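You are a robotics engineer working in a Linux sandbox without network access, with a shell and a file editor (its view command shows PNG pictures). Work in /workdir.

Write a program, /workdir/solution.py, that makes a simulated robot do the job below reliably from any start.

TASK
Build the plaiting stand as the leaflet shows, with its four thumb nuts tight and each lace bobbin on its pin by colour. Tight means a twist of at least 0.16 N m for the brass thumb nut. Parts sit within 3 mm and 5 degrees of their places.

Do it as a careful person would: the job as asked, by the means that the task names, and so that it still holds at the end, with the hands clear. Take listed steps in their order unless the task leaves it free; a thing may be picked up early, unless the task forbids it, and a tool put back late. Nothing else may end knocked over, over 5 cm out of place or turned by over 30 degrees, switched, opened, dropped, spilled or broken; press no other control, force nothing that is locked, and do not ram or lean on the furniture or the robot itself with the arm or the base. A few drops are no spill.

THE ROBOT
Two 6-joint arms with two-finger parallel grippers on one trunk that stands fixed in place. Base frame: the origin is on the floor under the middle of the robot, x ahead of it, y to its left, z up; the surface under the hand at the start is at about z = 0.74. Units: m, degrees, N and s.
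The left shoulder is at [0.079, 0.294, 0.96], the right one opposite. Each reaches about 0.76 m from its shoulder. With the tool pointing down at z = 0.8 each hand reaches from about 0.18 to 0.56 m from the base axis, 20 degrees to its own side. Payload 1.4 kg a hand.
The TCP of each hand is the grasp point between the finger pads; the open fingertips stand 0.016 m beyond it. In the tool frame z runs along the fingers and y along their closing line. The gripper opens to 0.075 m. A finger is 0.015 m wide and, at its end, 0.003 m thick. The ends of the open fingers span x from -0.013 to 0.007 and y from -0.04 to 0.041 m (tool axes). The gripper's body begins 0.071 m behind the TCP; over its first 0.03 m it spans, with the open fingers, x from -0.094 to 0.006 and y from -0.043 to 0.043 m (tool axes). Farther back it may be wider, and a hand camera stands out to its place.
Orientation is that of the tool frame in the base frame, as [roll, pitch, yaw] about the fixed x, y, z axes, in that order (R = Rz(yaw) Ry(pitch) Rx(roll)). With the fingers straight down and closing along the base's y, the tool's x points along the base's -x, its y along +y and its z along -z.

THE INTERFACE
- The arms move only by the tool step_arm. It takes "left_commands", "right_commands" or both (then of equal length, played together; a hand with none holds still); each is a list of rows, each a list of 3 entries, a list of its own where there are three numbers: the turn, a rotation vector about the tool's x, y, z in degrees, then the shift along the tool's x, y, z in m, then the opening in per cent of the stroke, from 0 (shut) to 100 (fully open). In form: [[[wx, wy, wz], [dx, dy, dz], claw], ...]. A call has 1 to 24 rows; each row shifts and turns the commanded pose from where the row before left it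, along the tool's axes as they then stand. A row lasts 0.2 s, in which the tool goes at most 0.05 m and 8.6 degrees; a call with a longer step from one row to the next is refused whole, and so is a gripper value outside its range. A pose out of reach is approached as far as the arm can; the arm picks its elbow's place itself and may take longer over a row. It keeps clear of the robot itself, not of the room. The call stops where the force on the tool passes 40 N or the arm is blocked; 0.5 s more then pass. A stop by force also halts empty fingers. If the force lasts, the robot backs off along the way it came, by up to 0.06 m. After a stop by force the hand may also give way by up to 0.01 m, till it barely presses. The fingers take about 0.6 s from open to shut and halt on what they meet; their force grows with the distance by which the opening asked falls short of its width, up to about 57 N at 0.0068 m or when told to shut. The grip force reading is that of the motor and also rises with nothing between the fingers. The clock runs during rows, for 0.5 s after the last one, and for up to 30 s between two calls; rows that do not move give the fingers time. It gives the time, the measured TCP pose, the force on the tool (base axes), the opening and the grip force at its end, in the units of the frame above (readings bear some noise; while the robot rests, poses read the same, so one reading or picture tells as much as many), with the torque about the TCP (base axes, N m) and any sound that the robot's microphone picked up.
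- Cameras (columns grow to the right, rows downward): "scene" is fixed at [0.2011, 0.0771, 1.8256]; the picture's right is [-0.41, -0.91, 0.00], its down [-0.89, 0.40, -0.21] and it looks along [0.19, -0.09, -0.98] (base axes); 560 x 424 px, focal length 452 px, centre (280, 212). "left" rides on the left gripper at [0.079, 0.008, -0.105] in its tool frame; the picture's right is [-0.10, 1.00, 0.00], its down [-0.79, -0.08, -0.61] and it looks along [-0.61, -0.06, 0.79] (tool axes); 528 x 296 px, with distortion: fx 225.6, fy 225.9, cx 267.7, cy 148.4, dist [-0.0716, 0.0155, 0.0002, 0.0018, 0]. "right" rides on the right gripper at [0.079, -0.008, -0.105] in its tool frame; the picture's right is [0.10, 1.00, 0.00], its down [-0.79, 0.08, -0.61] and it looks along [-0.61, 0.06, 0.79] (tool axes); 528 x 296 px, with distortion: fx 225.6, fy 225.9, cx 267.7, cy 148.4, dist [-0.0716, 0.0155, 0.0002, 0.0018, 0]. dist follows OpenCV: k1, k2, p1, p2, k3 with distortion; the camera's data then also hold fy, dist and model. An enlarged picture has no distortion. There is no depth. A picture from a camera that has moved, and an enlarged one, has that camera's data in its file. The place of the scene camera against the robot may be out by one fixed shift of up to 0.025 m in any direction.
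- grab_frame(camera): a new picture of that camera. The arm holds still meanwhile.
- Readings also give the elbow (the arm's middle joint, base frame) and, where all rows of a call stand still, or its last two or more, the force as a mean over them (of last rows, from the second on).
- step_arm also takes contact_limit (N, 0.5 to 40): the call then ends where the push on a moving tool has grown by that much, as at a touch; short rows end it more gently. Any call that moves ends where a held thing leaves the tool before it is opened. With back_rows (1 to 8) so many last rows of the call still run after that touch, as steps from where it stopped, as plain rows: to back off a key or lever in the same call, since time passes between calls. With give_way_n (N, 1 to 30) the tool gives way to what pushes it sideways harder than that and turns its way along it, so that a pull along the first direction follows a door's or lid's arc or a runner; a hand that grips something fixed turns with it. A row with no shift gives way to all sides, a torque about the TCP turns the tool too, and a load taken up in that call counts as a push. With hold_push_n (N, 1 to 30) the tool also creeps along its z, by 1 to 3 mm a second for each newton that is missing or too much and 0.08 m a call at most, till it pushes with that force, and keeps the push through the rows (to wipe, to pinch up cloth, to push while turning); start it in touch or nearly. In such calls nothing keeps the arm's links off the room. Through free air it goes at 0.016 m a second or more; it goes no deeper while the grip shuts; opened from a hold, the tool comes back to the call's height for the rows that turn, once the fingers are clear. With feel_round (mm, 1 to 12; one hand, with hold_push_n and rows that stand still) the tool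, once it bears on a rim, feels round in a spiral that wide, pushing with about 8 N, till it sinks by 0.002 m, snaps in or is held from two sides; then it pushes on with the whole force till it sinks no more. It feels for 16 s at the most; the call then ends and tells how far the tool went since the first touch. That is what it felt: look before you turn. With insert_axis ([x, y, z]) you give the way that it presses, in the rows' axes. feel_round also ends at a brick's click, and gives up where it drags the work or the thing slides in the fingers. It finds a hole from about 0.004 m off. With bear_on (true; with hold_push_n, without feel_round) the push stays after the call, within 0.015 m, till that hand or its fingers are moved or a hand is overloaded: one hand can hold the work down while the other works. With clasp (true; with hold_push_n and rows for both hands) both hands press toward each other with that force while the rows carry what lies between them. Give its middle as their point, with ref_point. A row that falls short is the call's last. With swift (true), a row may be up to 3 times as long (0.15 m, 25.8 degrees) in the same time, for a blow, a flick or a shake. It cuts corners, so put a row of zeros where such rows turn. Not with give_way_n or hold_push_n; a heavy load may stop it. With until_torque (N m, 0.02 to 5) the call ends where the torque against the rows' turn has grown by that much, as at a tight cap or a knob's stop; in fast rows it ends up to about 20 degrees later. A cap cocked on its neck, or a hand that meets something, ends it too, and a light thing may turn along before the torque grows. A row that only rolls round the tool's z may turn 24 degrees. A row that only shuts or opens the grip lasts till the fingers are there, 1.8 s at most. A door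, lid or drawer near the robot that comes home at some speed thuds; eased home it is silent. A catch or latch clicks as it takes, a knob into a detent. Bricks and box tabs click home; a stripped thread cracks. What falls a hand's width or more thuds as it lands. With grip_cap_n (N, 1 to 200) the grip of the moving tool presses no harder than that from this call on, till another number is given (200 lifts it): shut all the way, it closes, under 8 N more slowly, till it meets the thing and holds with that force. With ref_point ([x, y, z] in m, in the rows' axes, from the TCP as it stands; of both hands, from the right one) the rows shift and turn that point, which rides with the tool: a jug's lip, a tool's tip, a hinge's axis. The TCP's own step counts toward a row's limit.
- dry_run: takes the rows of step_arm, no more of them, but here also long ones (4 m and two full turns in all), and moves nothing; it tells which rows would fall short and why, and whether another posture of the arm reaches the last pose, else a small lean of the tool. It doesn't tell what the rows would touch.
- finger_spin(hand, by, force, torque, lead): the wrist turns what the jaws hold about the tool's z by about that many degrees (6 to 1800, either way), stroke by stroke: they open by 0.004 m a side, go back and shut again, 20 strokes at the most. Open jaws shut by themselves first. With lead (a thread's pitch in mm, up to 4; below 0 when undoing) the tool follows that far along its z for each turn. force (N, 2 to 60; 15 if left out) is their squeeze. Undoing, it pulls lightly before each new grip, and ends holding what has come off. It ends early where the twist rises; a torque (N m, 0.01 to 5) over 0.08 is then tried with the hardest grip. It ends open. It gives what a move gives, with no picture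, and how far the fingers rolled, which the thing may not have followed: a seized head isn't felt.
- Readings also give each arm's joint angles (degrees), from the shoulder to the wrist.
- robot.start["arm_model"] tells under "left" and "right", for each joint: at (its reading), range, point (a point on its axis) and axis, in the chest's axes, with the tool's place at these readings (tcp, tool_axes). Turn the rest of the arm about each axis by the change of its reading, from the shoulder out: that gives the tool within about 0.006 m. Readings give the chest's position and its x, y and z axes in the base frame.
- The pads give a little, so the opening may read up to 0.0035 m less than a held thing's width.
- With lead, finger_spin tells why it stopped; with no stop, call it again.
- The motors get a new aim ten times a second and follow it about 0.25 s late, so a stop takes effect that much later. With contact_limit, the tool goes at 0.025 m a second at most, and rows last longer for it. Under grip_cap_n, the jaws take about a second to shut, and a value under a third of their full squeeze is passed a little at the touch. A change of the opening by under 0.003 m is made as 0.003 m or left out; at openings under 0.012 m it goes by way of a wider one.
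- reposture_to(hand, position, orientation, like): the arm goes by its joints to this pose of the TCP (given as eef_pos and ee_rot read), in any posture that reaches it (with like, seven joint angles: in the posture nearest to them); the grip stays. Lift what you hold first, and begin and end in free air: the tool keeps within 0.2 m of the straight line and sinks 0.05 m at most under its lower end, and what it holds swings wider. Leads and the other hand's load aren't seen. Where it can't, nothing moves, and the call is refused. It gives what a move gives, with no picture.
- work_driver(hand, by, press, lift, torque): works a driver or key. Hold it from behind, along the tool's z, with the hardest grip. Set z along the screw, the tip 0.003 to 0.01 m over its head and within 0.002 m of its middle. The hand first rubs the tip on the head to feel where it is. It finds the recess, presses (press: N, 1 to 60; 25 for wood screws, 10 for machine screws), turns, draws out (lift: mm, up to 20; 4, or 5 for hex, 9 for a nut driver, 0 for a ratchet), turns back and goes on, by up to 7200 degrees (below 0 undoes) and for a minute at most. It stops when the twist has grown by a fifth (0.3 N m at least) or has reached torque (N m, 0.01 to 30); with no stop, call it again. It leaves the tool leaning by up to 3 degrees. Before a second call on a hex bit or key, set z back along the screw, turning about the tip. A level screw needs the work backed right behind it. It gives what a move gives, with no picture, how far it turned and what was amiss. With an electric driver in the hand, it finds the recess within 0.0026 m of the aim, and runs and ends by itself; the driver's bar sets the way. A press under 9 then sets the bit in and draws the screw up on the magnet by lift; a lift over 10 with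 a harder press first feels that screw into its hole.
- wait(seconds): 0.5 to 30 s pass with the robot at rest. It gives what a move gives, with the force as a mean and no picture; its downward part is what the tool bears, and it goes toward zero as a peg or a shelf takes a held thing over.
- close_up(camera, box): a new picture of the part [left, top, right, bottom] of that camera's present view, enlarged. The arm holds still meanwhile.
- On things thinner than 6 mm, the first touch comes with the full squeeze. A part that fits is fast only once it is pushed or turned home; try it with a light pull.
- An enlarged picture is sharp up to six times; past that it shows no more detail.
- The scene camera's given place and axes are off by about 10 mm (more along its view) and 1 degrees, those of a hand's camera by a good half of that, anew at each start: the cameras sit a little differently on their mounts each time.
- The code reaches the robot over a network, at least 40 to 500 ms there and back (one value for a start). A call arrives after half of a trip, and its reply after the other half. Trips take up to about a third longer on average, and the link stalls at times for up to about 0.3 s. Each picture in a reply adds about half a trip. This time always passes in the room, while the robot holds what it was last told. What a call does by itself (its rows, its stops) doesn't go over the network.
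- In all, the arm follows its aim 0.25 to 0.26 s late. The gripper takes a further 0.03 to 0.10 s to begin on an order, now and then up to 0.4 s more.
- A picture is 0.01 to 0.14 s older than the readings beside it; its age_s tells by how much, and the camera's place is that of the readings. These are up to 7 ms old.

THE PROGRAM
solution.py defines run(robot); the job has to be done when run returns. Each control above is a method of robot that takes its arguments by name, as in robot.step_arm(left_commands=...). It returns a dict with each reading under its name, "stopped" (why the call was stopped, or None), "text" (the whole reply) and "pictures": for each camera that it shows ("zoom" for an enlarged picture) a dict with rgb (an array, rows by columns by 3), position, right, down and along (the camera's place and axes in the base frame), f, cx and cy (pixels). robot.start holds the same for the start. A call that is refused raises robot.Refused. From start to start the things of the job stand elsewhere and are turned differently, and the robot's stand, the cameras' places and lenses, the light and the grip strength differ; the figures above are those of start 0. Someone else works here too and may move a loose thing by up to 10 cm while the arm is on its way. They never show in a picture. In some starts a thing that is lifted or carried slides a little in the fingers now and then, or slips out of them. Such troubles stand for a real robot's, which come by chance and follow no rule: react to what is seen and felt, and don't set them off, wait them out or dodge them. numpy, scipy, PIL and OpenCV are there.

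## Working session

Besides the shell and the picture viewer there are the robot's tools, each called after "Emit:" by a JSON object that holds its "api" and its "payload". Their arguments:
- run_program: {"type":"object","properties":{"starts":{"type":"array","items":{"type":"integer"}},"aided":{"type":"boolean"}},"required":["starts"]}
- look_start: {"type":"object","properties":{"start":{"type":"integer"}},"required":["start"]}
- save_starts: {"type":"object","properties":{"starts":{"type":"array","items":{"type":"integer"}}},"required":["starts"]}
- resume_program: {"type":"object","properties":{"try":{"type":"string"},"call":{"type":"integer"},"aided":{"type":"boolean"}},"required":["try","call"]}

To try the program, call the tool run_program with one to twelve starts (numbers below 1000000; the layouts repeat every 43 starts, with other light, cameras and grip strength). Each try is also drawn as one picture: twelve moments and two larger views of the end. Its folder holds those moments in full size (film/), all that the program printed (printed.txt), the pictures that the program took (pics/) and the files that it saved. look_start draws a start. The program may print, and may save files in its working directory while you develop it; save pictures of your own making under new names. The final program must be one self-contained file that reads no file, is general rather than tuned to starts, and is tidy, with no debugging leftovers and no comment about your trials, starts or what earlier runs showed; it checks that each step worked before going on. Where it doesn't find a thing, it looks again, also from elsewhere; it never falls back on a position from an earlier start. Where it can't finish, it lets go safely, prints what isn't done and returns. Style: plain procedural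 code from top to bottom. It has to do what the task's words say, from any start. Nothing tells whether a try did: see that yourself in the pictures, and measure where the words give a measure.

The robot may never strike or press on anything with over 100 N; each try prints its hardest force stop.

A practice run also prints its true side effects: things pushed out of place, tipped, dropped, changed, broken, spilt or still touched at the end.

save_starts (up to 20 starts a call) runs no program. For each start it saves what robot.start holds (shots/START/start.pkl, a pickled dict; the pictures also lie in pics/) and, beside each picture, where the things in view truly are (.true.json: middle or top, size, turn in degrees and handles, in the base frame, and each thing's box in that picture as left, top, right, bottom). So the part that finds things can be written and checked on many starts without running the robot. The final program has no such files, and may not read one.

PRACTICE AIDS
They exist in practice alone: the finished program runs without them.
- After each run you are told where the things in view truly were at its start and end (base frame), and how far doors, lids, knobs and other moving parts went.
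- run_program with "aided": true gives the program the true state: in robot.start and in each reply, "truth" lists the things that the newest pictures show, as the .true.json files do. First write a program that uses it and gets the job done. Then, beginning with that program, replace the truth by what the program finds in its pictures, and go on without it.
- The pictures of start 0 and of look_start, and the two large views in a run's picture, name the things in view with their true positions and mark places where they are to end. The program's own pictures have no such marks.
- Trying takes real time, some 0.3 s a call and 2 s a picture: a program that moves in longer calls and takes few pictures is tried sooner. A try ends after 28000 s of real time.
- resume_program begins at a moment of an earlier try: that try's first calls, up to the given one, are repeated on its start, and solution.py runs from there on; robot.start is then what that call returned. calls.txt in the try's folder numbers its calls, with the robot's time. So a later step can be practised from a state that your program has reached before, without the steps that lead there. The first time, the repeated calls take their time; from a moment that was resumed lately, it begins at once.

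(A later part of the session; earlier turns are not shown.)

```bash
cd /workdir/src; cat i_nuts.py j_job.py dbg.py build.py; cat exp/no_tighten.py; cat ../dev/brief.py
```

```text
# ---------------------------------------------------------------- tightening the thumb nuts

NUT_OPENING = 0.035
SNUG, TIGHT = 0.15, 0.28    # N m as read, which includes the wrist's friction


def round_nut(nut, grip, yaw):
    return pose(rz(yaw), nut.T[:3, 3]) @ grip


def plan_strokes(nut):
    """The hand, grip and yaws of the widest clockwise stroke round a nut."""
    world, best = solids(nut), None
    for tilt, hand in itertools.product(range(15, 56, 5), sorted(SIDE, key=lambda h: length(nut.T[:3, 3] - ARM[h].base))):
        grip = shift(-3 * MM) @ grip_pose(nut.kind, tilt, -1.5 * MM)

        def possible(yaw):
            T = round_nut(nut, grip, yaw)
            return (min(room(hand, T), room(hand, shift(z=0.02) @ T)) > 7 and joints(hand, T)[2] > 42
                    and room_around(hand, T, world, NUT_OPENING) > 3 * MM)

        if best and best.worth >= 120 - tilt:
            break
        for usable, yaws in itertools.groupby(bearing(hand, nut.T[:3, 3]) + np.arange(80, -81, -5), possible):
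            yaws = list(yaws)
            worth = min(yaws[0] - yaws[-1], 120) - tilt
            if usable and len(yaws) > 4 and (best is None or worth > best.worth):
                spare = max(0, (yaws[0] - yaws[-1] - 120) / 2)
                best = Record(worth=worth, hand=hand, grip=grip, first=yaws[0] - spare, last=yaws[-1] + spare)
                best.tilt = tilt  #DBG
    if best is None:
        raise Trouble("a thumb nut is out of reach for turning")
    log("strokes", best.hand, best.tilt, round(best.first), round(best.last))  #DBG
    return best


def arc(nut, plan, first, last, down=0.0):
    poses = [shift(z=-down) @ round_nut(nut, plan.grip, yaw) for yaw in np.linspace(first, last, 25)]
    return eased(plan.hand, poses, 0.047)


def twist(hand):
    """The torque by which the nut resists a clockwise turn."""
    return S.reply[hand + "_moment"][2]


def stroke(nut, plan, down):
    """Grips the nut and turns it, in small steps once it resists. Returns the yaw reached and whether it is tight."""
    hand, arm = plan.hand, ARM[plan.hand]
    stopped = drive(hand, arc(nut, plan, plan.first, plan.last, down), 0.0, free=False, until_torque=SNUG)
    yaw = plan.first - (plan.first - heading(-tool(hand)[:3, 0]) + 30) % 360 + 30
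    log("   stroke", round(yaw), (np.r_[gap(tool(hand), round_nut(nut, plan.grip, yaw))[:3] @ rz(yaw)] / MM).round(1), S.reply[hand + "_force"], twist(hand), arm.gap, S.reply["time_s"])  #DBG
    twists = []
    while stopped and yaw > plan.last + 3 and arm.gap > 0.015 and (len(twists) < 5 or max(twists[-2:]) > 0.1):
        yaw -= 3
        drive(hand, [round_nut(nut, plan.grip, yaw)], free=False)
        twists.append(twist(hand))
        log("      step", round(yaw), twists[-1], arm.gap)  #DBG
        if len(twists) > 1 and min(twists[-2:]) > TIGHT - 0.04 and twists[-1] > TIGHT:
            return yaw, True
    if not 0.015 < arm.gap < 0.024:
        raise Trouble("the nut is not between the fingers")
    return yaw, False


def tighten(nut):
    """Runs the nut down its stud and tightens it, stroke by stroke."""
    plan = plan_strokes(nut)
    hand, start = plan.hand, lambda: round_nut(nut, plan.grip, plan.first)
    take_turn(hand)
    travel(hand, shift(z=0.03) @ start(), NUT_OPENING)
    view_stand(hand, nut.T[:3, 3], 3.0)
    glide(hand, start(), 0.005)
    for n in range(int(5000 / (plan.first - plan.last))):
        if n % 4 == 1:
            view_stand(hand, nut.T[:3, 3], 3.0)
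        settle(hand, start(), 2.5 * MM, 2 * MM, 2)
        yaw, tight = stroke(nut, plan, 2 * MM if n < 4 else 0.0)
        if tight:
            drive(hand, [round_nut(nut, plan.grip, yaw + 6)], free=False)
            stand_still(hand, 1, NUT_OPENING)
            glide(hand, shift(z=0.04) @ tool(hand), 0.008)
            confirm(nut, hand)
            nut.tight = True
            return
        drive(hand, arc(nut, plan, yaw, plan.first), NUT_OPENING)
    raise Trouble("a thumb nut turns without getting tight")


# ---------------------------------------------------------------- the job

def colour_of(bobbin):
    bobbins = of_kind("bobbin")
    _, pins = linear_sum_assignment([[hue_gap(b.tint, c) for c in PIN_COLOURS] for b in bobbins])
    return next(PIN_COLOURS[n] for b, n in zip(bobbins, pins) if b is bobbin)


def parts_for(seat):
    return [p for p in loose(seat.kind.name) if seat.colour is None or colour_of(p) == seat.colour]


def part_on(seat):
    return next((p for p in seated() if p.seat is seat), None)


def is_done(seat):
    part = part_on(seat)
    return part is not None and (not seat.rest or part.tight)


def choose(seat):
    """The best plan for bringing a part to the seat, and whether it leads there directly."""
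    if missing(seat.kind) and (S.dropped is not None or not parts_for(seat)):
        search([seat.kind], S.dropped)
        S.dropped = None
    if not parts_for(seat):
        raise Trouble(f"a {seat.kind.name} is not to be found")
    fair = [p for p in parts_for(seat) if lean(p.T) < 35 or seat.kind.name == "leg"]
    plans = [plan_move(p, p.T, turns(p.kind, place_of(seat)), seat.lead + 0.02) for p in fair]
    if any(plans):
        return min(filter(None, plans), key=lambda plan: plan.cost), True
    for part in parts_for(seat):
        plan = plan_relay(part, seat)
        if plan:
            return plan, False
    raise Trouble(f"no way is open to take a {seat.kind.name}")


def fetch(seat):
    """One move of a part: onto the seat, or to a place from where it can be taken there."""
    plan, direct = choose(seat)
    if inspect(plan) and any(p is plan.part for p in parts_for(seat)):
        take(plan)
        if direct:
            set_down(plan, seat)
        else:
            put_down(plan.hand, plan.goal)


def free_hands():
    """Leaves both hands empty: a held part goes back to where it came from, a lost one is noted."""
    for hand, arm in ARM.items():
        if arm.part and holds(hand):
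            try:
                put_down(hand, arm.plan.start)
            except Trouble as trouble:
                print("Putting back:", trouble)
        if arm.part and not holds(hand):
            lose(arm.part, in_hand(hand)[:3, 3])
            arm.part = None
        if not arm.part and arm.opening < 5 * MM:
            arm.aim = arm.read.copy()
            stand_still(hand, 1, arm.gap + 2 * MARGIN)


def work_on(seat):
    """Fills the seat, beginning anew where a step does not work."""
    for _ in range(8):
        try:
            if part_on(seat) is None:
                fetch(seat)
            if part_on(seat) and seat.rest:
                checkpoint("placed_nut")  #DBG
                tighten(part_on(seat))
            if is_done(seat):
                checkpoint("set_" + seat.kind.name)  #DBG
                return
        except (Trouble, S.robot.Refused) as trouble:
            print("Trying again:", trouble)
            log("TROUBLE", trouble)  #DBG
            checkpoint("trouble")  #DBG
            free_hands()
    raise Trouble(f"a {seat.kind.name} could not be fitted")


def open_seats():
    """The seats still to be filled, in the leaflet's order; among those of one step the far ones come first."""
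    steps = [s.kind.name for s in SEATS]
    far = lambda s: min(length(place_of(s)[:2, 3] - arm.base[:2]) for arm in ARM.values())
    return sorted((s for s in SEATS if not is_done(s)), key=lambda s: (steps.index(s.kind.name), s.p[2], -far(s)))


def check_stand():
    """Looks once more at the parts on the top; those that are not on their seats count as lost."""
    centre = np.r_[S.foot[:2, 3], TOP_Z]
    hand = go_and_see(centre + 0.035 * UP, 0.24, slant=10)
    view_stand(hand, centre, 3.0)
    parts = [p for p in seated() if p.kind.name in ("guide", "bobbin")]
    for part in [p for p in parts if not is_in_place(p, snap(hand, p.T[:3, 3], close_width(p.kind)))]:
        confirm(part)


def build():
    """Fills all seats and checks the result, taking up again what has come off meanwhile."""
    for _ in range(3):
        while open_seats():
            work_on(open_seats()[0])
        try:
            return check_stand()
        except Trouble as trouble:
            print("Trying again:", trouble)
    raise Trouble("the finished stand does not pass its check")


def withdraw():
    """Lets go of what the hands hold and parks them."""
    for step in (free_hands, lambda: take_turn("left"), lambda: take_turn("right")):
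        try:
            step()
        except (Trouble, S.robot.Refused) as trouble:
            print("While withdrawing:", trouble)


def run(robot):
    robot = Counted(robot)  #DBG
    if restore(robot.robot): return resume()  #DBG
    begin(robot)
    try:
        calibrate()
        survey()
        checkpoint("survey")  #DBG
        build()
        print("The stand is built.")
    except (Trouble, robot.Refused) as trouble:
        print("Stopped:", trouble)
        print("Not done:", ", ".join(" ".join(filter(None, (s.colour, s.kind.name))) for s in SEATS if not is_done(s)))
    withdraw()
import os, pickle, time  #DBG
np.set_printoptions(precision=4, suppress=True, linewidth=200)  #DBG
SHOWN = [0]  #DBG
def log(*a):  #DBG
    with open("log.txt", "a") as f: print(*a, file=f)  #DBG
def overlay(pic, items, others=(), scale=1):  #DBG
    im = cv2.resize(np.clip(pic.img, 0, 255).astype(np.uint8), None, fx=scale, fy=scale, interpolation=cv2.INTER_CUBIC)  #DBG
    for k, (m, T) in enumerate(items):  #DBG
        rest = [it for j, it in enumerate(items) if j != k]  #DBG
        for u, v in visible(m, T, pic, 5, rest + list(others) + pic.hands)[1]:  #DBG
            cv2.circle(im, (int(((u + .5) * scale - .5) * 16), int(((v + .5) * scale - .5) * 16)), 8, [(0, 255, 255), (255, 0, 255), (0, 255, 0)][k % 3], -1, cv2.LINE_AA, 4)  #DBG
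    return im  #DBG
def show(tag, pics, items, others=()):  #DBG
    os.makedirs("dbg", exist_ok=True); SHOWN[0] += 1  #DBG
    cv2.imwrite(f"dbg/{SHOWN[0]:03d}_{tag}.jpg", np.hstack([overlay(p, items, others) for p in pics])[..., ::-1], [cv2.IMWRITE_JPEG_QUALITY, 90])  #DBG
    pickle.dump(dict(pics=[{**vars(p), "img": p.img.astype(np.uint8), "fields": {}} for p in pics], items=items, others=list(others)), open(f"dbg/{SHOWN[0]:03d}_{tag}.pkl", "wb"))  #DBG
    log(f"   [{SHOWN[0]:03d}_{tag} t={S.reply['time_s']}]")  #DBG
class Counted:  #DBG
    def __init__(self, robot, n=0): self.robot, self.n, self.start, self.Refused = robot, n, robot.start, robot.Refused  #DBG
    def __getattr__(self, name):  #DBG
        def call(**k):  #DBG
            self.n += 1; return getattr(self.robot, name)(**k)  #DBG
        return call  #DBG
def checkpoint(name):  #DBG
    os.makedirs("ck", exist_ok=True); note(S.robot.wait(seconds=0.5))  #DBG
    keep = {k: v for k, v in vars(S).items() if k not in ("robot", "pics")}  #DBG
    pickle.dump((keep, ARM), open(f"ck/{S.robot.n}_{name}.pkl", "wb")); log(f"== checkpoint {name}: call {S.robot.n} t={S.reply['time_s']} wall={time.strftime('%H:%M:%S')} cpu={time.process_time():.0f}")  #DBG
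def restore(robot):  #DBG
    if "arm_model" in robot.start and robot.start["time_s"] == 0: return False  #DBG
    import glob  #DBG
    for f in sorted(glob.glob("/workdir/runs/*/ck/*.pkl"), key=os.path.getmtime, reverse=True):  #DBG
        keep, arms = pickle.load(open(f, "rb"))  #DBG
        if abs(keep["reply"]["time_s"] - robot.start["time_s"]) < 0.35 and np.allclose([keep["reply"][h + "_eef_pos"] for h in SIDE], [robot.start[h + "_eef_pos"] for h in SIDE], atol=4e-3):  #DBG
            vars(S).update(keep); ARM.update(arms); S.robot = Counted(robot, int(os.path.basename(f).split("_")[0])); S.dropped = None if S.dropped is False else S.dropped; S.failed = getattr(S, "failed", []); S.keep_off = [(WALL + BOARD + PEGS, S.rack)]  #DBG
            for p in S.parts:  #DBG
                p.kind = KINDS[p.kind.name]; p.tight = getattr(p, "tight", False)  #DBG
                if p.seat: p.seat = next(s for s in SEATS if s.kind is p.kind and np.allclose(s.p, p.seat.p))  #DBG
            note(robot.start); log("restored", f, [np.subtract(keep["reply"][h + "_eef_pos"], robot.start[h + "_eef_pos"]) / MM for h in SIDE]); return True  #DBG
    raise RuntimeError("no checkpoint for this moment")  #DBG
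def resume():  #DBG
    for hand, arm in ARM.items():  #DBG
        if arm.part and holds(hand):  #DBG
            try: set_down(arm.plan, open_seats()[0])  #DBG
            except Trouble as t: log("TROUBLE", t)  #DBG
    free_hands()  #DBG
    try: build(); print("The stand is built.")  #DBG
    except Trouble as t: print("Stopped:", t)  #DBG
    withdraw()  #DBG
import sys,glob,os
os.chdir('/workdir/src')
files=sorted(glob.glob('[a-z]_*.py'))
final='final' in sys.argv
src=''.join(open(f).read() for f in files)
extra=[a for a in sys.argv[1:] if a.endswith('.py')]
if final: src=''.join(l for l in src.splitlines(True) if '#DBG' not in l)
else: src+='\n\n'+open('dbg.py').read()+''.join('\n\n'+open(e).read() for e in extra)
compile(src,'solution.py','exec')
open('/workdir/solution.py','w').write(src)
if not final: open('/workdir/dev/sol.py','w').write(src)
print(len(src.splitlines()),'lines')
def tighten(nut):
    nut.seat.p[2] += nut.seat.rest; nut.T = place_of(nut.seat); nut.tight = True
import sys,re
run=sys.argv[1]; a=sys.argv[2] if len(sys.argv)>2 else 'checkpoint survey'; b=sys.argv[3] if len(sys.argv)>3 else 'NEVER'
on=False; out=[]; num=lambda s:[float(x) for x in re.findall(r'-?\d+\.?\d*',s)]
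f=lambda v:','.join('%.0f'%x if abs(x)>=10 else '%.1f'%x for x in v)
last_plan=''
for l in open(f'/workdir/runs/{run}/log.txt'):
    l=l.rstrip()
    if not on: on=bool(re.search(a,l)); continue
    if re.search(b,l): break
    t=l.strip(); v=num(t)
    if t.startswith('attempt'): out.append(f'a({f(v[1:4])})')
    elif t.startswith('plan'): last_plan=' '.join(t.split()[2:5:2])
    elif t.startswith('inspect'): out.append(f'{t.split()[1]}[{last_plan}] i{v[0]}({f(v[1:4])})')
    elif t.startswith('at grip'): out.append(f'g{v[2]}')
    elif t.startswith('closed'): out.append(f'c{v[0]*1000:.1f}')
    elif t.startswith('sink'): out.append(f's{v[2]}')
    elif t.startswith('hold') and (v[0]<.55 or max(map(abs,v[2:8]))>1.2): out.append(f'HOLD{v[0]}({f(v[2:8])})')
    elif t.startswith('stand') and (v[1]<.5 or max(map(abs,v[3:9]))>4): out.append(f'STAND{v[1]}/{v[2]}({f(v[3:9])})')
    elif t.startswith('in place'): out.append(f'P{v[0]}({f(v[2:5])})')
    elif t.startswith('stroke '): out.append('.')
    elif t.startswith('step'): out.append(f'{v[1]}')
    elif t.startswith('strokes'): out.append(t)
    elif t.startswith('== check'):
        if 'hover' in t: out.append('|H%d'%v[0])
        else: out.append('=%s@%d/%ds\n'%(t.split()[2][:-1],v[0],v[1]))
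    elif t.startswith(('TROUBLE','stop','gone','seek')): out.append(t[:60].upper())
print(' '.join(out))
```

```bash
cd /workdir/dev; for k in 11 19; do echo "=== $k"; python3 brief.py 036_start$k | cut -c1-1500 | head -30; done
```

```text
=== 11
weight[left -20] i0.87(3.6,2.4,-0.1) g-0.2 c36.8 |H96 a(0.5,0.3,-6.3) s15.2 s6.4 s-1.0 P0.81(0.0,-0.0,0.8) =set_weight@105/172s
 weight[left -20] i0.78(-1.9,0.1,0.1) g0.8 c36.0 |H119 a(-0.3,-0.4,-8.2) s-0.3 STAND0.43/0.82(0.4,0.6,-1.6,0.0,-0.0,-0.0) P0.79(0.3,0.1,0.5) =set_weight@126/218s
 leg[right 10] i0.74(-1.9,2.3,0.0) g0.8 c17.1 |H141 a(0.9,1.0,0.9) a(-0.9,-0.2,-9.2) s1.4 P0.78(-0.1,0.1,0.0) =set_leg@151/265s
 leg[right 10] i0.84(-2.7,1.0,-0.0) g0.4 c17.1 |H164 a(-0.5,-0.2,-9.0) s1.3 P0.83(-0.1,-0.1,0.0) =set_leg@171/303s
 leg[right 10] i0.8(-1.2,1.0,-0.0) g1.0 c17.1 |H184 a(-0.7,-0.5,-8.9) s1.0 P0.79(-0.0,-0.2,0.5) =set_leg@191/341s
 leg[right 10] i0.85(-0.6,1.3,-0.0) g-0.4 c17.1 |H204 a(0.2,0.3,-10) s0.7 P0.8(-0.0,-0.1,0.1) =set_leg@211/375s
 top[left 10] i0.3(-4.6,-7.8,-0.0) top[left 10] i0.48(2.7,2.4,-0.8) g2.6 c60.6 HOLD0.2(0.4,-0.1,0.2,-0.0,-0.3,-0.1) |H237 a(1.2,-1.7,-10) s12.5 HOLD0.21(0.2,-0.1,0.1,-0.1,-0.1,-0.0) a(-1.0,-0.1,-6.0) HOLD0.2(0.1,-0.0,-0.1,0.0,0.1,-0.0) a(-0.9,-0.6,-7.7) s13.3 s14.4 HOLD0.21(0.2,-0.1,0.1,-0.0,0.1,-0.0) a(-2.3,-1.1,-9.2) s12.8 s12.8 HOLD0.22(0.1,0.0,-0.2,0.1,0.1,0.0) a(-2.1,1.2,-6.6) HOLD0.22(0.4,-0.0,0.1,0.0,-0.1,-0.1) a(-0.9,0.4,-9.7) s13.2 HOLD0.23(0.6,-0.0,0.0,-0.1,-0.2,0.0) a(-0.5,-0.9,-7.0) s13.3 s14.0 HOLD0.22(0.5,-0.1,0.2,-0.0,-0.2,-0.1) a(-2.0,0.2,-10) s13.0 HOLD0.24(0.4,-0.1,0.1,-0.1,-0.2,-0.1) a(-2.7,1.1,-9.8) s13.1 HOLD0.21(0.1,-0.0,0.1,-0.0,0.1,0.1) a(-1.5,1.4,-9.6) s12.9 HOLD0.23(0.3,-0.1,-0.0,-0.0,-0.1,0.0) a(-0.5,-1.5,-10) s13.2 HOLD0.22(0.1,-0.0,-0.0,0.0,0.2,-0.0) a(-1.6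,1.8,-9.6) s12.9 HOLD0.22(0.5,-0.0,0.0,-0.0,-0.1,0.0) HOLD0.23(0.4,-0.1,0.4,-0.1,-0.2,-0.1) |H282 a(-0.1,0.4,-9.0) s12.9 s14.4 HOLD0.22(0.4,-0.1,0.2,0.0,-0.2,-0.1) a(-1.8,0.8,-9.0) HOLD0.24(0.3,-0.1,0.0,-0.1,0.0,-0.0) a(-1.0,-0.4,-7.8) HOLD0.22(0.3,-0.1,-0.0,-0.0,-0.0,-0.1) a(-0.3,-0.4,-9.1) s12.8 s14.2 HOLD0.23(0.5,-0.1,0.3,-0.0,-0.4,-0.1) a(-1.2,-0.3,-5.9) HOLD0.24(0.3,-0.2,0.3,-0.0,-0.3,-0.1) a(-0.8,-0.7,-9.6) s13.0 HOLD0.22(-0.1,-0.1,0.1,-0.0,0.2,0.0) a(-0.8,-0.0,-10) s13.2 HOLD0.26(0.4,-0.1,0.4,-0.0,-0.3,-0.1) a(-1.6,0.8,-8.6) s13.4 s14.4 HOLD0.23(-0.1,-0.1,0.6,-0.0,-0.1,-0.0) a(-1.6,0.6,-7.5) s13.2 s14.5 HOLD0.23(0.5,-0.1,-0.1,-0.1,-0.1,-0.0) a(-2.5,2.0,-8.6) s13.1 s14.4 HOLD0.24(0.5,-0.1,
 top[left 10] i0.31(-6.9,-5.1,-2.1) top[left 30] i0.81(-3.5,1.8,9.3) top[left 10] i0.88(-0.8,-2.1,0.2) g0.6 c60.0 |H401 a(-0.2,-0.2,-1.0) s23.9 a(0.5,-0.6,-0.9) a(-0.1,0.3,-0.8) a(1.5,-0.5,-0.9) a(-0.8,0.7,-1.0) s23.8 a(1.1,-1.5,-0.7) a(1.3,0.5,-1.2) s23.9 a(-1.8,0.9,-0.9) s24.1 a(1.3,-0.1,-1.4) s23.0 a(-3.6,3.0,-0.9) s24.0 a(-2.3,2.1,-1.5) s24.0 a(-0.3,1.8,-1.0) s24.1 |H441 a(-0.6,-0.5,-0.5) a(0.4,1.1,-6.4) s9.7 s4.3 s1.0 P0.79(-0.0,0.0,-0.1) =set_top@452/790s
 nut[right 15] i0.68(0.3,1.8,-0.0) g2.0 c18.3 HOLD0.43(-0.5,0.2,-0.5,0.0,-0.1,-0.0) |H470 a(1.2,1.7,-7.8) HOLD0.45(-0.5,0.2,-0.6,0.0,-0.1,-0.0) a(-2.6,-0.4,5.4) STAND0.17/0.52(0.8,-0.3,0.1,0.0,0.0,-0.1) STAND0.34/0.52(-2.9,-3.1,-2.0,-0.0,-0.0,0.8) SEEK STAND 0.37 [118.5 -46.5  -2.   -0.1   0.1 -44. ] STAND0.21/0.52(-0.6,-0.8,-1.4,-0.0,0.0,0.0) STAND0.22/0.55(4.1,-0.1,-0.3,-0.0,0.1,0.6) SEEK STAND 0.34 [119.5 -44.9  -1.2  -0.1   0.   42.8] STAND0.3/0.5(-3.0,-7.1,-2.4,0.1,-0.0,0.0) STAND0.31/0.5(-2.7,-7.2,-2.9,0.1,-0.0,0.1) SEEK STAND 0.35 [118.1 -45.8  -1.1   0.    0.  -44.1] TROUBLE THE NUT DOES NOT GO ONTO ITS SEAT =trouble@488/851s
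 nut[right 15] i0.63(1.7,5.1,0.0) g2.8 c18.3 STAND0.34/0.5(-3.7,-7.3,-2.7,0.1,-0.0,0.1) STAND0.33/0.5(-3.7,-7.4,-2.8,0.1,-0.0,0.1) SEEK STAND 0.38 [119.1 -44.8  -1.6  -0.1  -0.   43.4] STAND0.3/0.51(-4.2,-6.5,-2.7,0.1,-0.0,-0.1) STAND0.31/0.5(-4.5,-6.8,-2.5,0.1,-0.0,-0.4) SEEK STAND 0.36 [120.5 -45.5  -1.2  -0.1   0.   42.6] STAND0.33/0.5(-3.6,-7.3,-2.7,0.1,-0.0,0.0) STAND0.34/0.5(-3.6,-7.3,-2.9,0.1,-0.0,-0.0) SEEK STAND 0.35 [118.3 -45.9  -1.4  -0.   -0.   43.4] TROUBLE THE NUT DOES NOT GO ONTO ITS SEAT =trouble@521/908s
 nut[right 15] i0.39(0.4,0.1,-0.2) nut[right 15] i0.61(1.1,-1.1,0.4) g1.7 c18.3 STAND0.31/0.5(-4.2,-7.5,-3.0,0.1,-0.0,-0.0) STAND0.29/0.5(-4.1,-7.5,-3.1,0.1,-0.0,-0.1) SEEK STAND 0.36 [119.5 -45.7  -1.3   0.    0.  -45.4] STAND0.33/0.5(-4.4,-7.7,-2.9,0.1,-0.0,-0.0) STAND0.34/0.5(-4.4,-7.8,-3.0,0.1,-0.0,-0.0) SEEK STAND 0.35 [119.9 -45.6  -1.   -0.1   0.   43.3] STAND0.26/0.51(-3.2,-6.9,-2.6,0.1,-0.0,-0.5) STAND0.32/0.5(-4.6,-7.3,-2.6,0.1,-0.1,-0.1) SEEK STAND 0.36 [119.3 -46.2  -1.4  -0.1  -0.   44.3] TROUBLE THE NUT DOES NOT GO ONTO ITS SEAT =trouble@564/989s
 nut[right 15] i0.28(3.2,-0.5,-4.5) nut[left 35] i0.55(1.4,4.0,0.0) g2.8 c19.7 STAND0.23/0.52(-0.6,-0.9,-1.8,-0.0,0.0,-0.1) STAND0.33/0.49(-5.7,-7.5,-3.0,0.1,-0.1,0.1) SEEK STAND 0.37 [121.2 -46.1  -1.4  -0.   -0.   43.4] STAND0.23/0.52(-3.6,-1.4,-2.0,-0.0,-0.0,0.3) STAND0.31/0.49(-5.4,-7.7,-3.2,0.1,-0.1,-0.2) SEEK STAND 0.36 [119.3 -45.2  -1.7  -0.1  -0.   43.3] STAND0.22/0.52(-0.2,-1.0,-1.6,-0.0,0.0,0.0) STAND0.32/0.49(-5.1,-7.4,-2.9,0.1,-0.1,-0.2) SEEK STAND 0.36 [126.  -40.4  -1.4  -0.    0.  -44. ] TROUBLE THE NUT DOES NOT GO ONTO ITS SEAT =trouble@606/1072s
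 nut[left 35] i0.33(0.8,0.2,-4.7) nut[left 15] i0.78(-1.1,-1.4,0.0) g4.0 TROUBLE THE FINGERS DO NOT GET ROUND THE NUT =trouble@633/1126s

=== 19
weight[left 5] i0.85(1.5,3.7,0.0) g0.3 c36.7 |H95 a(0.4,-0.0,-9.3) s8.4 s-0.0 P0.82(0.0,0.1,0.4) =set_weight@103/151s
 weight[left 10] i0.89(1.0,-0.1,-0.1) g-0.3 c36.7 |H115 a(-0.3,-0.2,-8.4) s0.7 P0.82(-0.1,-0.0,0.4) =set_weight@122/184s
 leg[right 25] i0.85(0.8,2.8,-0.0) g0.9 c17.1 HOLD0.51(0.4,-0.1,0.1,0.1,0.1,-0.1) |H136 a(1.1,-1.1,4.6) HOLD0.47(0.1,-0.0,0.1,-0.0,-0.0,0.0) a(-1.1,0.7,4.7) HOLD0.49(0.0,-0.2,0.1,0.1,-0.0,-0.1) a(-3.5,0.7,-8.2) s5.6 a(-0.3,-0.8,4.7) HOLD0.51(-0.2,-0.1,-0.0,-0.0,-0.1,-0.0) a(-1.8,-0.5,4.5) HOLD0.54(0.0,-0.0,0.0,-0.0,-0.0,-0.0) a(-1.6,-1.6,5.2) HOLD0.54(0.0,-0.0,-0.0,-0.1,-0.0,-0.0) a(-2.8,-1.3,5.1) HOLD0.54(0.1,-0.0,0.1,-0.0,-0.0,-0.0) a(-3.5,0.5,-8.0) s5.5 a(-3.7,0.1,-8.4) s5.1 a(-4.6,-1.6,4.8) a(1.2,-0.3,5.0) a(0.7,-0.6,5.0) |H182 a(-0.6,-0.0,3.9) a(1.9,-1.8,4.0) a(1.0,-0.7,4.0) a(2.2,-0.7,3.8) a(0.0,-2.6,-8.0) s5.0 a(-0.9,-1.6,3.6) a(0.3,-2.8,-7.6) s4.2 s4.4 a(0.8,-0.5,3.8) a(0.8,-0.9,3.7) a(0.6,-1.1,3.9) a(0.5,-1.2,4.0) a(0.2,-2.6,-8.7) s4.6 |H229 a(0.8,0.1,4.4) a(-3.0,0.3,-7.9) s4.9 a(1.1,0.7,4.2) a(-3.0,0.3,-7.5) s4.5 s4.6 a(2.3,0.9,3.7) a(0.1,0.0,4.2) a(-1.2,0.5,4.4) a(-2.5,-0.4,-6.4) s5.0 s5.0 a(-0.0,0.4,4.3) a(-0.7,-0.8,4.0) a(-2.9,-0.3,-8.0) s5.0 a(-0.7,-1.1,4.0) TROUBLE THE LEG DOES NOT GO ONTO ITS SEAT =trouble@273/401s
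 leg[right 50] i0.82(3.9,1.4,-3.3) g0.1 c17.1 |H294 a(0.0,0.2,-8.3) s1.3 P0.69(0.1,-0.0,-0.6) =set_leg@301/464s
 leg[right 40] i0.82(-2.9,1.8,-0.1) g0.4 c17.1 HOLD0.34(-0.1,-0.2,-0.0,0.1,-0.0,-0.1) |H315 a(1.7,-0.2,1.9) HOLD0.38(-0.1,-0.2,0.0,0.1,-0.0,-0.1) a(-0.7,-0.1,1.7) HOLD0.37(-0.1,-0.2,-0.0,0.1,-0.0,-0.2) a(-0.3,-0.8,1.3) HOLD0.39(-0.0,-0.2,0.0,0.1,0.0,-0.1) a(-1.5,-0.8,2.0) HOLD0.38(-0.2,-0.3,0.0,0.1,-0.1,-0.2) a(1.6,1.6,1.6) HOLD0.35(-0.2,-0.2,0.0,0.1,-0.0,-0.1) a(-2.9,0.2,1.8) HOLD0.41(-0.3,-0.3,-0.0,0.1,-0.1,-0.2) a(-1.6,-0.7,1.8) HOLD0.39(-0.1,-0.3,0.0,0.1,-0.0,-0.2) a(1.7,2.1,1.9) HOLD0.35(-0.1,-0.2,0.0,0.1,-0.0,-0.1) a(0.2,-2.6,1.7) HOLD0.38(-0.1,-0.3,-0.0,0.1,-0.0,-0.2) a(0.2,-1.1,1.3) HOLD0.39(-0.1,-0.3,0.0,0.1,-0.1,-0.2) a(0.9,0.1,1.8) HOLD0.39(-0.2,-0.3,0.0,0.1,-0.1,-0.2) a(-1.4,0.6,1.3) HOLD0.37(-0.2,-0.3,0.0,0.1,-0.1,-0.2) HOLD0.52(-1.3,-0.3,-0.2,0.2,-0.3,-0.2) |H357 a(1.9,-0.0,2.8) HOLD0.54(-0.6,-0.1,-0.0,0.1,-0.2,-0.1) a(1.2,0.1,3.0) a(3.3,0.7,3.0) a(1.4,-1.7,3.1) a(1.4,0.4,3.1) a(-1.8,0.0,-10) s3.2 P0.76(0.0,0.0,0.3) =set_leg@379/580s
 leg[right 15] i0.8(0.4,2.3,-0.0) g1.0 c17.1 |H394 a(-1.7,-1.4,-0.8) s13.2 a(0.5,0.6,-12) s-0.2 P0.78(0.0,-0.1,-0.4) =set_leg@405/626s
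 leg[right 25] i0.76(1.2,2.5,-0.1) g-0.4 c17.1 |H421 a(-0.9,-1.0,0.8) a(0.3,0.3,-10) s1.0 P0.66(0.0,0.0,0.4) =set_leg@431/669s
 top[left 10] i0.27(-3.4,-11,-0.1) top[left 10] i0.86(0.9,-0.6,0.1) g0.9 c59.8 |H456 a(-0.7,0.4,-3.4) s12.8 s7.1 s7.8 HOLD0.29(0.3,-0.1,0.2,0.0,-0.1,-0.0) a(4.9,-4.8,2.7) HOLD0.27(0.8,-0.1,1.0,0.1,-0.1,-0.1) a(4.0,0.6,4.8) HOLD0.26(-0.0,-0.1,0.1,-0.0,-0.1,0.0) a(1.7,1.1,5.4) HOLD0.28(-0.3,0.0,-0.1,0.1,0.0,-0.1) a(0.6,2.5,5.2) HOLD0.28(-0.2,-0.0,-0.1,0.0,-0.0,-0.1) a(-0.7,1.4,4.9) HOLD0.3(-0.3,-0.1,-0.0,0.1,0.2,-0.0) a(-0.1,-0.3,5.0) HOLD0.32(-0.3,0.0,-0.0,0.1,0.2,-0.0) a(-0.6,3.4,5.1) HOLD0.28(-0.3,-0.0,0.1,0.1,0.1,-0.1) a(-1.6,3.9,5.5) HOLD0.29(-0.4,-0.1,0.0,0.0,0.1,-0.1) a(-2.0,2.2,5.1) HOLD0.29(-0.3,-0.0,-0.1,0.0,0.0,-0.1) a(0.2,0.6,5.2) HOLD0.29(-0.4,-0.1,-0.1,0.0,0.1,-0.1) a(-2.5,4.2,5.1) HOLD0.29(-0.3,-0.0,0.0,0.0,0.1,-0.1) HOLD0.31(-0.1,-0.1,0.2,-0.1,-0.2,-0.1) |H491 a(5.0,0.3,5.4) HOLD0.3(-0.4,-0.1,0.0,0.1,0.0,-0.1) a(2.8,0.6,5.2) HOLD0.29(-0.4,-0.0,-0.2,0.0,0.1,-0.0) a(2.8,0.7,5.4) HOLD0.29(-0.4,-0.0,-0.1,0.1,0.1,-0.1) a(1.4,0.7,5.2) HOLD0.3(-0.5,-0.0,-0.2,0.1,0.1,-0.1) a(1.4,0.4,5.4) HOLD0.29(-0.4,-0.1,-0.1,0.0,0.0,-0.1) a(-0.0,1.2,4.9) HOLD0.31(-0.4,-0.1,0.1,0.0,-0.0,-0.1) a(-0.7,2.2,5.1) HOLD0.3(-0.5,-0.0,-0.1,0.1,0.1,-0.1) a(0.0,-0.2,5.1) HOLD0.28(-0.3,-0.1,0.0,0.0,-0.1,-0.1) a(-1.6,3.2,4.9) HOLD0.27(-0.2,-0.1,0.1,0.0,-0.1,-0.1) a(-2.0,4.3,5.0) HOLD0.29(-0.2,-0.1,0.1,0.0,-0.2,-0.0) a(-1.0,1.9,4.7) HOLD0.3(-0.5,-0.1,-0.0,0.0,0.1,-0.0) a(-0.3,0.8,5.1) HOLD0.3(-0.4,-0.0,0.0,0.1,0.1,-0.0) STOP: LEFT STOPPED IN ROW 5 (LEFT HAND): THE HELD THING LEFT TROUBLE THE TOP HA
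 TROUBLE A TOP IS NOT TO BE FOUND =trouble@653/1117s
 TROUBLE A TOP IS NOT TO BE FOUND =trouble@781/1390s
 TROUBLE A TOP IS NOT TO BE FOUND =trouble@911/1662s
 TROUBLE A TOP IS NOT TO BE FOUND =trouble@1042/1937s
 TROUBLE A TOP IS NOT TO BE FOUND =trouble@1172/2208s
 TROUBLE A TOP IS NOT TO BE FOUND =trouble@1303/2483s
```

```bash
cd /workdir/runs; ls; for k in 0 2 4 6 7 11 13 19; do echo "=== $k"; grep -E "rms|^left \[|^right \[|^foot" 036_start$k/log.txt | cut -c1-200; done
```

```text
002_start1
003_start1
004_start1
005_start0
005_start1
005_start13
006_start13
006_start17
006_start9
007_start17
007_start19
008_start19
009_start17
010_start11
010_start19
010_start2
010_start3
010_start4
010_start6
010_start7
011_start17
011_start7
012_start17
013_start17
014_start17
015_start17
016_start17
017_start17
018_start17
018_start7
019_start17
020_start17
021_start17
022_start17
023_start17
024_start17
025_start17
026_start17
027_start17
028_start17
029_start17
030_start17
031_start17
032_start17
033_start17
034_start17
035_start11
035_start19
035_start2
035_start4
035_start6
036_start0
036_start11
036_start13
036_start19
036_start2
036_start4
036_start6
036_start7
=== 0
left rms [0.58 1.04 1.17 0.2  0.14 0.18]
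right rms [1.29 0.46 1.05 0.09 0.13 0.09]
foot [0.4502 0.1731 0.7847] 1.6398004067670489
left [-2.61  0.01  0.08 -0.13 -2.87  2.36] [ 0.84 -2.12  0.36 -0.07 -0.19  0.1 ] [array([-0.1, -0. ,  0.2]), array([-0.2, -0.1, -0. ]), array([ 0., -0., -0.])]
right [ 1.85  0.1  -0.26 -3.72  1.55 -0.86] [ 2.88  3.85 -2.02  0.08  0.29 -0.42] [array([-0. ,  0.1,  0.1]), array([-0.1,  0.1,  0.1]), array([-0.1,  0.1,  0. ])]
=== 2
left rms [0.4  1.   0.64 0.11 0.13 0.16]
right rms [1.31 0.72 0.65 0.09 0.11 0.1 ]
foot [0.4405 0.1619 0.7847] -0.8960761816666638
left [ 1.1  -0.43  0.6  -0.05  0.85 -1.1 ] [-3.49 -5.06 10.9  -0.21 -0.14  0.13] [array([-0.1,  0. ,  0. ]), array([-0. ,  0. , -0.1]), array([-0.,  0., -0.])]
right [-1.41  0.18  0.5   3.07 -0.31  4.87] [ 0.57 -4.02  2.37  0.18  0.79  0.01] [array([0.2, 0. , 0.1]), array([-0.6,  0.2,  0. ]), array([0. , 0.1, 0. ])]
=== 4
left rms [0.37 0.99 0.79 0.18 0.09 0.16]
right rms [1.35 0.9  0.99 0.09 0.07 0.1 ]
foot [0.4784 0.0855 0.7847] -89.51645542395639
left [ 0.29 -0.2   0.76  0.99 -0.2   0.8 ] [ 0.01  7.09 -4.67 -0.02 -0.06  0.18] [array([-0.1, -0.2,  0.2]), array([-0.1, -0.2,  0. ]), array([-0.1, -0.2,  0.1])]
right [-0.39  1.1  -0.67  3.19 -0.05 -2.02] [-4.16  0.15  8.18  0.49  0.05 -0.17] [array([-0.2,  0. ,  0.1]), array([-0. ,  0.1,  0. ]), array([-0.1,  0. , -0. ])]
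=== 6
left rms [0.52 0.96 0.81 0.16 0.15 0.16]
right rms [1.3  0.78 0.99 0.09 0.08 0.11]
foot [0.4608 0.1645 0.7847] 85.34817226180023
left [ 0.64 -0.17  0.7   1.29  1.05 -2.95] [ 6.28  0.19 -0.31 -0.26 -0.28  0.36] [array([-0.1, -0.1,  0.1]), array([-0.2, -0.1,  0. ]), array([-0.1, -0.1,  0. ])]
right [ 0.1   0.3   0.64  1.96  0.14 -0.25] [-4.79  6.34 -6.49  0.89 -0.06 -0.31] [array([-0.1,  0. ,  0. ]), array([-0. ,  0. ,  0.1]), array([-0. ,  0. ,  0.1])]
=== 7
left rms [0.97 1.28 0.71 0.26 0.14 0.12]
right rms [0.8  0.85 0.52 0.08 0.04 0.1 ]
foot [0.533  0.0188 0.7847] 0.24253028143999658
left [ 0.45 -0.07  0.86  2.76  2.91  2.34] [ 1.36 -0.79 -6.38 -0.22  0.33  0.02] [array([-0.1, -0. ,  0.1]), array([-0.1, -0. ,  0. ]), array([-0.2,  0. ,  0.2])]
right [ 0.29 -0.64  1.47  1.2  -0.22  1.68] [ 0.93  0.3  -4.45  0.08  0.11 -0.16] [array([-0.1,  0.1,  0.1]), array([-0. ,  0.1,  0.1]), array([-0. ,  0.1,  0. ])]
=== 11
left rms [0.8  1.59 1.47 0.32 0.18 0.22]
right rms [0.31 0.69 0.87 0.13 0.23 0.14]
foot [ 0.389  -0.0348  0.7847] 0.11703137175892801
left [0.26 0.16 0.6  1.13 0.86 2.01] [ 3.33  4.86 -3.17 -0.68 -0.61  0.11] [array([-0.3, -0.2,  0. ]), array([-0.1, -0.1,  0.1]), array([-0.1, -0.1,  0.1])]
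right [-0.07  0.25  0.22  1.24  0.29  1.1 ] [-3.54 -0.2   4.44 -0.09 -0.31  0.03] [array([-0.1, -0. ,  0.1]), array([ 0.1, -0. , -0.1]), array([-0.1,  0. , -0.1])]
=== 13
left rms [0.44 0.85 0.94 0.13 0.14 0.14]
right rms [0.36 0.73 0.66 0.15 0.13 0.06]
foot [0.402  0.0184 0.7847] 0.7575000199622866
left [-1.23 -0.12  0.53 -0.87 -1.43  1.56] [ 0.9  -0.93 -8.88  0.26  0.22  0.09] [array([-0.1, -0. ,  0.1]), array([-0.1, -0. , -0. ]), array([-0.1, -0. ,  0. ])]
right [ 1.65 -0.79  0.74 -3.56  2.24  0.53] [-2.94 -1.47 -4.68 -0.16 -0.14 -0.06] [array([-0.1,  0.1, -0.1]), array([-0. ,  0. ,  0.1]), array([-0. ,  0.1,  0.1])]
=== 19
left rms [0.72 0.88 0.61 0.1  0.09 0.17]
right rms [0.67 0.95 0.65 0.08 0.12 0.15]
foot [0.4414 0.0622 0.7847] 0.5090379220576021
left [-0.33 -0.23  0.19 -2.08  0.91  1.62] [-1.39  3.98  4.93  0.03  0.12 -0.06] [array([-0.1, -0.1,  0.1]), array([-0.1, -0. ,  0. ]), array([-0.1, -0. , -0.1])]
right [ 0.43 -0.02 -0.15 -3.45 -1.43 -4.48] [-0.34 -2.24  5.34  0.21  0.03 -0.07] [array([ 0.,  0., -0.]), array([-0.1,  0. ,  0.1]), array([-0.1,  0. , -0. ])]
```

View /workdir/start0/pics/000_scene.png

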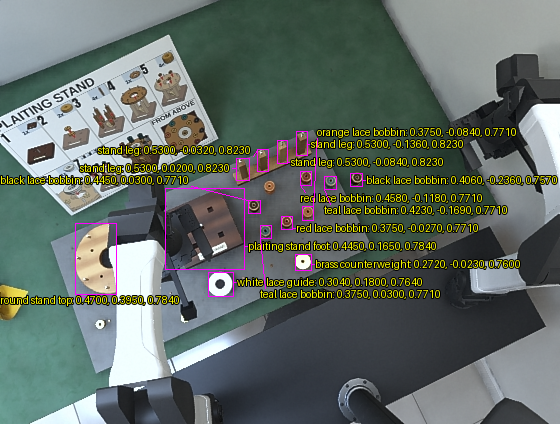

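```bash
cd /workdir/runs; for k in 0 2 4 6 7 11 13 19; do echo "=== $k"; grep -E "seen top|inspect top" -A1 036_start$k/log.txt | grep -v "^--" | cut -c1-160 | head -8; done; cat ../dev/pick.py ../dev/crops.py; ls 036_start11
```

```text
=== 0
   seen top 0.37 1.0 1.0 [474. 408. 761.] 0 [256. 219. 154.] 1 True True
   [050_seen_top t=120.2]
   seen top 0.85 0.82 0.63 [466. 404. 774.] 1 [214. 174. 128.] 1 True True
   [056_seen_top t=133.1]
=== 2
   seen top 0.17 0.45 0.53 [571. -62. 761.] 0 [66. 90. 76.] 1 True False
   [044_seen_top t=88.2]
   seen top 0.86 0.82 0.7 [468. 391. 776.] 1 [206. 182. 143.] 1 True True
   [059_seen_top t=120.7]
inspect top 0.85 [ 0.8  1.4 -0.1 -0.1 -0.1  0.2]
   [139_inspect_top t=585.5]
=== 4
   seen top 0.73 0.53 0.83 [526. 288. 761.] 0 [226. 182. 129.] 1 True True
   [052_seen_top t=114.5]
inspect top 0.31 [-1.5 -9.5  0.  -0.   0.  -0.3]
   [214_inspect_top t=753.8]
   seen top 0.85 0.86 0.79 [516. 288. 774.] 1 [232. 184. 130.] 1 True True
   [215_seen_top t=757.2]
inspect top 0.85 [-0.1 -1.2  0.3 -0.  -0.1  0. ]
   [217_inspect_top t=763.2]
=== 6
   seen top 0.82 1.0 1.0 [533. 398. 761.] 0 [224. 183. 130.] 1 True True
   [054_seen_top t=108.0]
inspect top 0.27 [-11.6  -5.2  -0.   -0.    0.    0.9]
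   [149_inspect_top t=544.0]
   seen top 0.87 0.88 0.64 [522. 396. 775.] 1 [215. 174. 125.] 1 True True
   [150_seen_top t=546.9]
inspect top 0.86 [-0.2 -0.9 -0.4  0.  -0.  -0.1]
   [152_inspect_top t=553.3]
=== 7
   seen top -0.11 0.58 0.7 [ 487. -245.  765.] 3 [ 84. 104.  88.] 1 True False
   [050_seen_top t=111.3]
   seen top 0.75 0.59 0.76 [568. 251. 761.] 0 [242. 198. 135.] 1 True True
   [054_seen_top t=124.1]
inspect top 0.35 [ -1.4 -11.8   0.   -0.    0.    0.1]
   [093_inspect_top t=396.6]
   seen top 0.86 0.88 0.68 [556. 250. 773.] 1 [197. 153. 102.] 1 True True
   [094_seen_top t=401.0]
=== 11
   seen top 0.73 0.63 0.84 [424. 195. 761.] 0 [224. 189. 133.] 1 True True
   [052_seen_top t=115.0]
inspect top 0.3 [-4.6 -7.8 -0.  -0.   0.  -0.7]
   [091_inspect_top t=384.1]
   seen top 0.87 0.85 0.46 [416. 193. 762.] 3 [226. 190. 138.] 1 True True
   [092_seen_top t=387.7]
inspect top 0.48 [ 2.7  2.4 -0.8  0.9  2.5 -0.3]
   [094_inspect_top t=394.7]
=== 13
   seen top 0.81 0.77 0.68 [421. 250. 773.] 0 [239. 195. 135.] 1 True True
   [062_seen_top t=166.8]
inspect top 0.84 [-0.9 -2.3 -0.9  0.2  0.2 -0.1]
   [210_inspect_top t=1048.9]
=== 19
   seen top 0.75 0.6 0.76 [474. 293. 761.] 0 [211. 163. 102.] 1 True True
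   [051_seen_top t=108.1]
inspect top 0.27 [ -3.4 -11.2  -0.1   0.    0.1   1. ]
   [206_inspect_top t=679.1]
   seen top 0.86 0.8 0.67 [463. 292. 775.] 0 [192. 148.  96.] 1 True True
   [207_seen_top t=682.5]
inspect top 0.86 [ 0.9 -0.6  0.1 -0.  -0.   0.1]
   [209_inspect_top t=689.0]
import sys,re
# usage: pick.py run regex -> pkl files of the pictures shown right after matching log lines
run,pat=sys.argv[1:3]; L=open(f'/workdir/runs/{run}/log.txt').read().splitlines()
for i,l in enumerate(L):
    if re.search(pat,l) and not l.startswith('   ['):
        m=re.match(r'   \[(\S+) ',L[i+1]) if i+1<len(L) else None
        if m: print(f'/workdir/runs/{run}/dbg/{m.group(1)}.pkl')
from shapefit import *
def crops(out,files,cols=5,size=400,zoom=None,shape=None,both=True):
    ims=[]
    for f in files:
        d=pickle.load(open(f,'rb')); pic=loadpics(f)[-1]; sh,T=d['items'][0]; sh=shape or sh
        X,uv,_,_=visible(sh,T,pic,4,[],-999); ext=np.ptp(uv,axis=0).max()*1.35; c=(uv.max(0)+uv.min(0))/2; s=size/ext
        a=overlay(pic,[(sh,T)],d['others'],scale=s); b=overlay(pic,[],scale=s)
        cr=lambda a:cv2.getRectSubPix(a,(size,size),tuple(map(float,(c+.5)*s)))
        ims.append(np.vstack([cr(b),cr(a)]) if both else cr(a))
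    while len(ims)%cols: ims.append(0*ims[0])
    cv2.imwrite(out,np.vstack([np.hstack(ims[i:i+cols]) for i in range(0,len(ims),cols)])[...,::-1])
if __name__=='__main__': crops(sys.argv[1],sys.argv[3:],int(sys.argv[2]))
calls.txt
ck
dbg
film
film.png
log.txt
pics
printed.txt
solution.py
```

```bash
cd /workdir/runs/036_start11/dbg; python3 -c "
import cv2,numpy as np
fs=['052_seen_top.jpg','091_inspect_top.jpg','092_seen_top.jpg','094_inspect_top.jpg']
ims=[cv2.imread(f) for f in fs]; print([i.shape for i in ims])
ims=[i[:,-528:] for i in ims]
cv2.imwrite('/tmp/a.png',np.vstack([np.hstack(ims[:2]),np.hstack(ims[2:])]))
"
```

```text
[(296, 528, 3), (296, 1056, 3), (296, 528, 3), (296, 1056, 3)]
```

View /tmp/a.png

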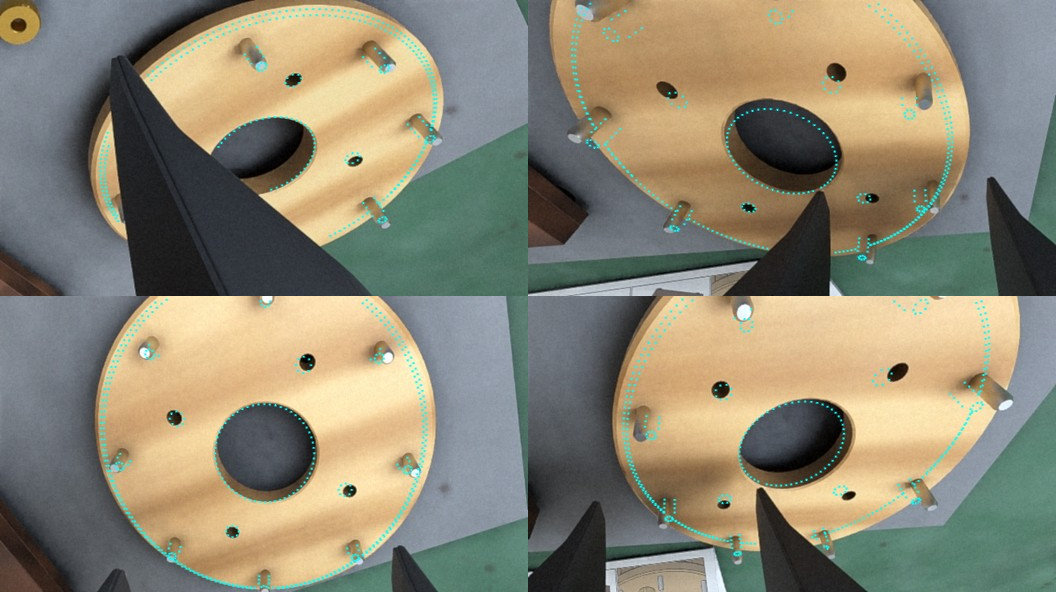

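```bash
cd /workdir/runs/036_start19; grep -n "inspect leg" -B2 -A32 log.txt | head -48 | cut -c1-200
```

```text
186-plan leg right tilt 25 cost 16.5 yaws 0 0
187-plan leg right tilt 25 cost 15.7 yaws 0 0
188:inspect leg 0.85 [ 0.8  2.8 -0.  -0.  -0.   1.5]
189-   [067_inspect_leg t=196.3]
190-   at grip [ 0.6 -0.2  0.9  0.1  0.  -0.4]
191-   closed 0.0171 55.5 [-0.   0.3 -0.9  0.1 -0.2  0.1]
192-   stand 3.0 0.86 0.45 [-0.67  3.2  -0.58 -0.02 -0.04  0.03]
193-   [068_stand t=214.0]
194-   hold 0.51 0.44 [ 0.38 -0.14  0.13  0.05  0.13 -0.07]
195-   [069_hold t=214.0]
196-== checkpoint hover_leg: call 136 t=215.8 wall=07:29:34 cpu=53
197-   attempt 0 [ 1.1 -1.1  4.6] offset [0. 0. 0.] drift [-0.2  0.5  2.9  0.3 -0.   0.3] [0.8, 2.1, 8.3] 219.0
198-   stand 1.0 0.82 0.49 [-0.36 -0.78 -0.22 -0.    0.01 -0.01]
199-   [070_stand t=219.0]
200-   hold 0.47 0.44 [ 0.06 -0.02  0.05 -0.03 -0.01  0.  ]
201-   [071_hold t=219.0]
202-      seen [ 1.5 -0.4  4.8]
203-   attempt 1 [-1.1  0.7  4.7] offset [-1.5  0.   0. ] drift [-0.2  0.2  2.9  0.3 -0.   0.3] [1.1, 2.1, 7.8] 222.9
204-   stand 1.0 0.82 0.5 [ 0.43 -0.13 -0.   -0.    0.    0.  ]
205-   [072_stand t=222.9]
206-   hold 0.49 0.44 [ 0.01 -0.16  0.13  0.13 -0.   -0.11]
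207-   [073_hold t=222.9]
208-      seen [-1.5  0.8  4.7]
209-   attempt 2 [-3.5  0.7 -8.2] offset [-3.  -0.3 -0. ] drift [-0.2  0.2  2.9  0.3 -0.   0.3] [-0.1, -0.6, 1.7] 226.8
210-   sink [-3.6  0.9  5.6] [0.0, 1.2, 7.1]
211-   stand 1.0 0.83 0.56 [-0.16  0.8  -0.04 -0.01  0.    0.01]
212-   [074_stand t=228.1]
213-   hold 0.55 0.37 [ 0.3   0.06  0.08 -0.14  0.09  0.01]
214-   [075_hold t=228.1]
215-      seen [-3.8  0.3 -8.6]
216-   attempt 3 [-0.3 -0.8  4.7] offset [-1.2 -0.3 -0. ] drift [-0.6  0.6  2.9  0.3 -0.   0.3] [1.2, 1.4, 9.4] 232.0
217-   stand 1.0 0.83 0.49 [ 0.17 -0.81 -0.07 -0.    0.   -0.03]
218-   [076_stand t=232.0]
219-   hold 0.51 0.44 [-0.19 -0.07 -0.01 -0.   -0.1  -0.04]
220-   [077_hold t=232.0]
--
440-plan leg right tilt 50 cost 28.5 yaws 0 0
441-plan leg right tilt 50 cost 24.9 yaws 2 0
442:inspect leg 0.82 [ 3.9  1.4 -3.3 -0.  -0.   1.2]
443-   [146_inspect_leg t=433.9]
444-      settle [ 0.5 -0.5  1.1  0.3  0.1 -0. ]
445-   at grip [ 0.3  0.3  0.1 -0.  -0.   0.1]
446-   closed 0.0171 55.8 [ 0.  -0.   0.   0.1 -0.   0.1]
447-   stand 3.0 0.91 0.31 [0.04 1.95 0.05 0.11 0.1  0.12]
448-   [147_stand t=452.6]
449-   hold 0.64 0.45 [ 0.97 -0.3   0.31  0.15  0.11 -0.19]
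450-   [148_hold t=452.6]
451-== checkpoint hover_leg: call 294 t=454.4 wall=07:41:34 cpu=84
```

```bash
cd /workdir/runs/036_start19/dbg; python3 -c "
import cv2,numpy as np
fs=['068_stand.jpg','069_hold.jpg','070_stand.jpg','071_hold.jpg','074_stand.jpg','075_hold.jpg']
ims=[cv2.resize(cv2.imread(f)[:,-528:],None,fx=1.4,fy=1.4,interpolation=cv2.INTER_CUBIC) for f in fs]
cv2.imwrite('/tmp/a.png',np.vstack([np.hstack(ims[i:i+2]) for i in (0,2,4)]))
"
```

```text
(no output)
```

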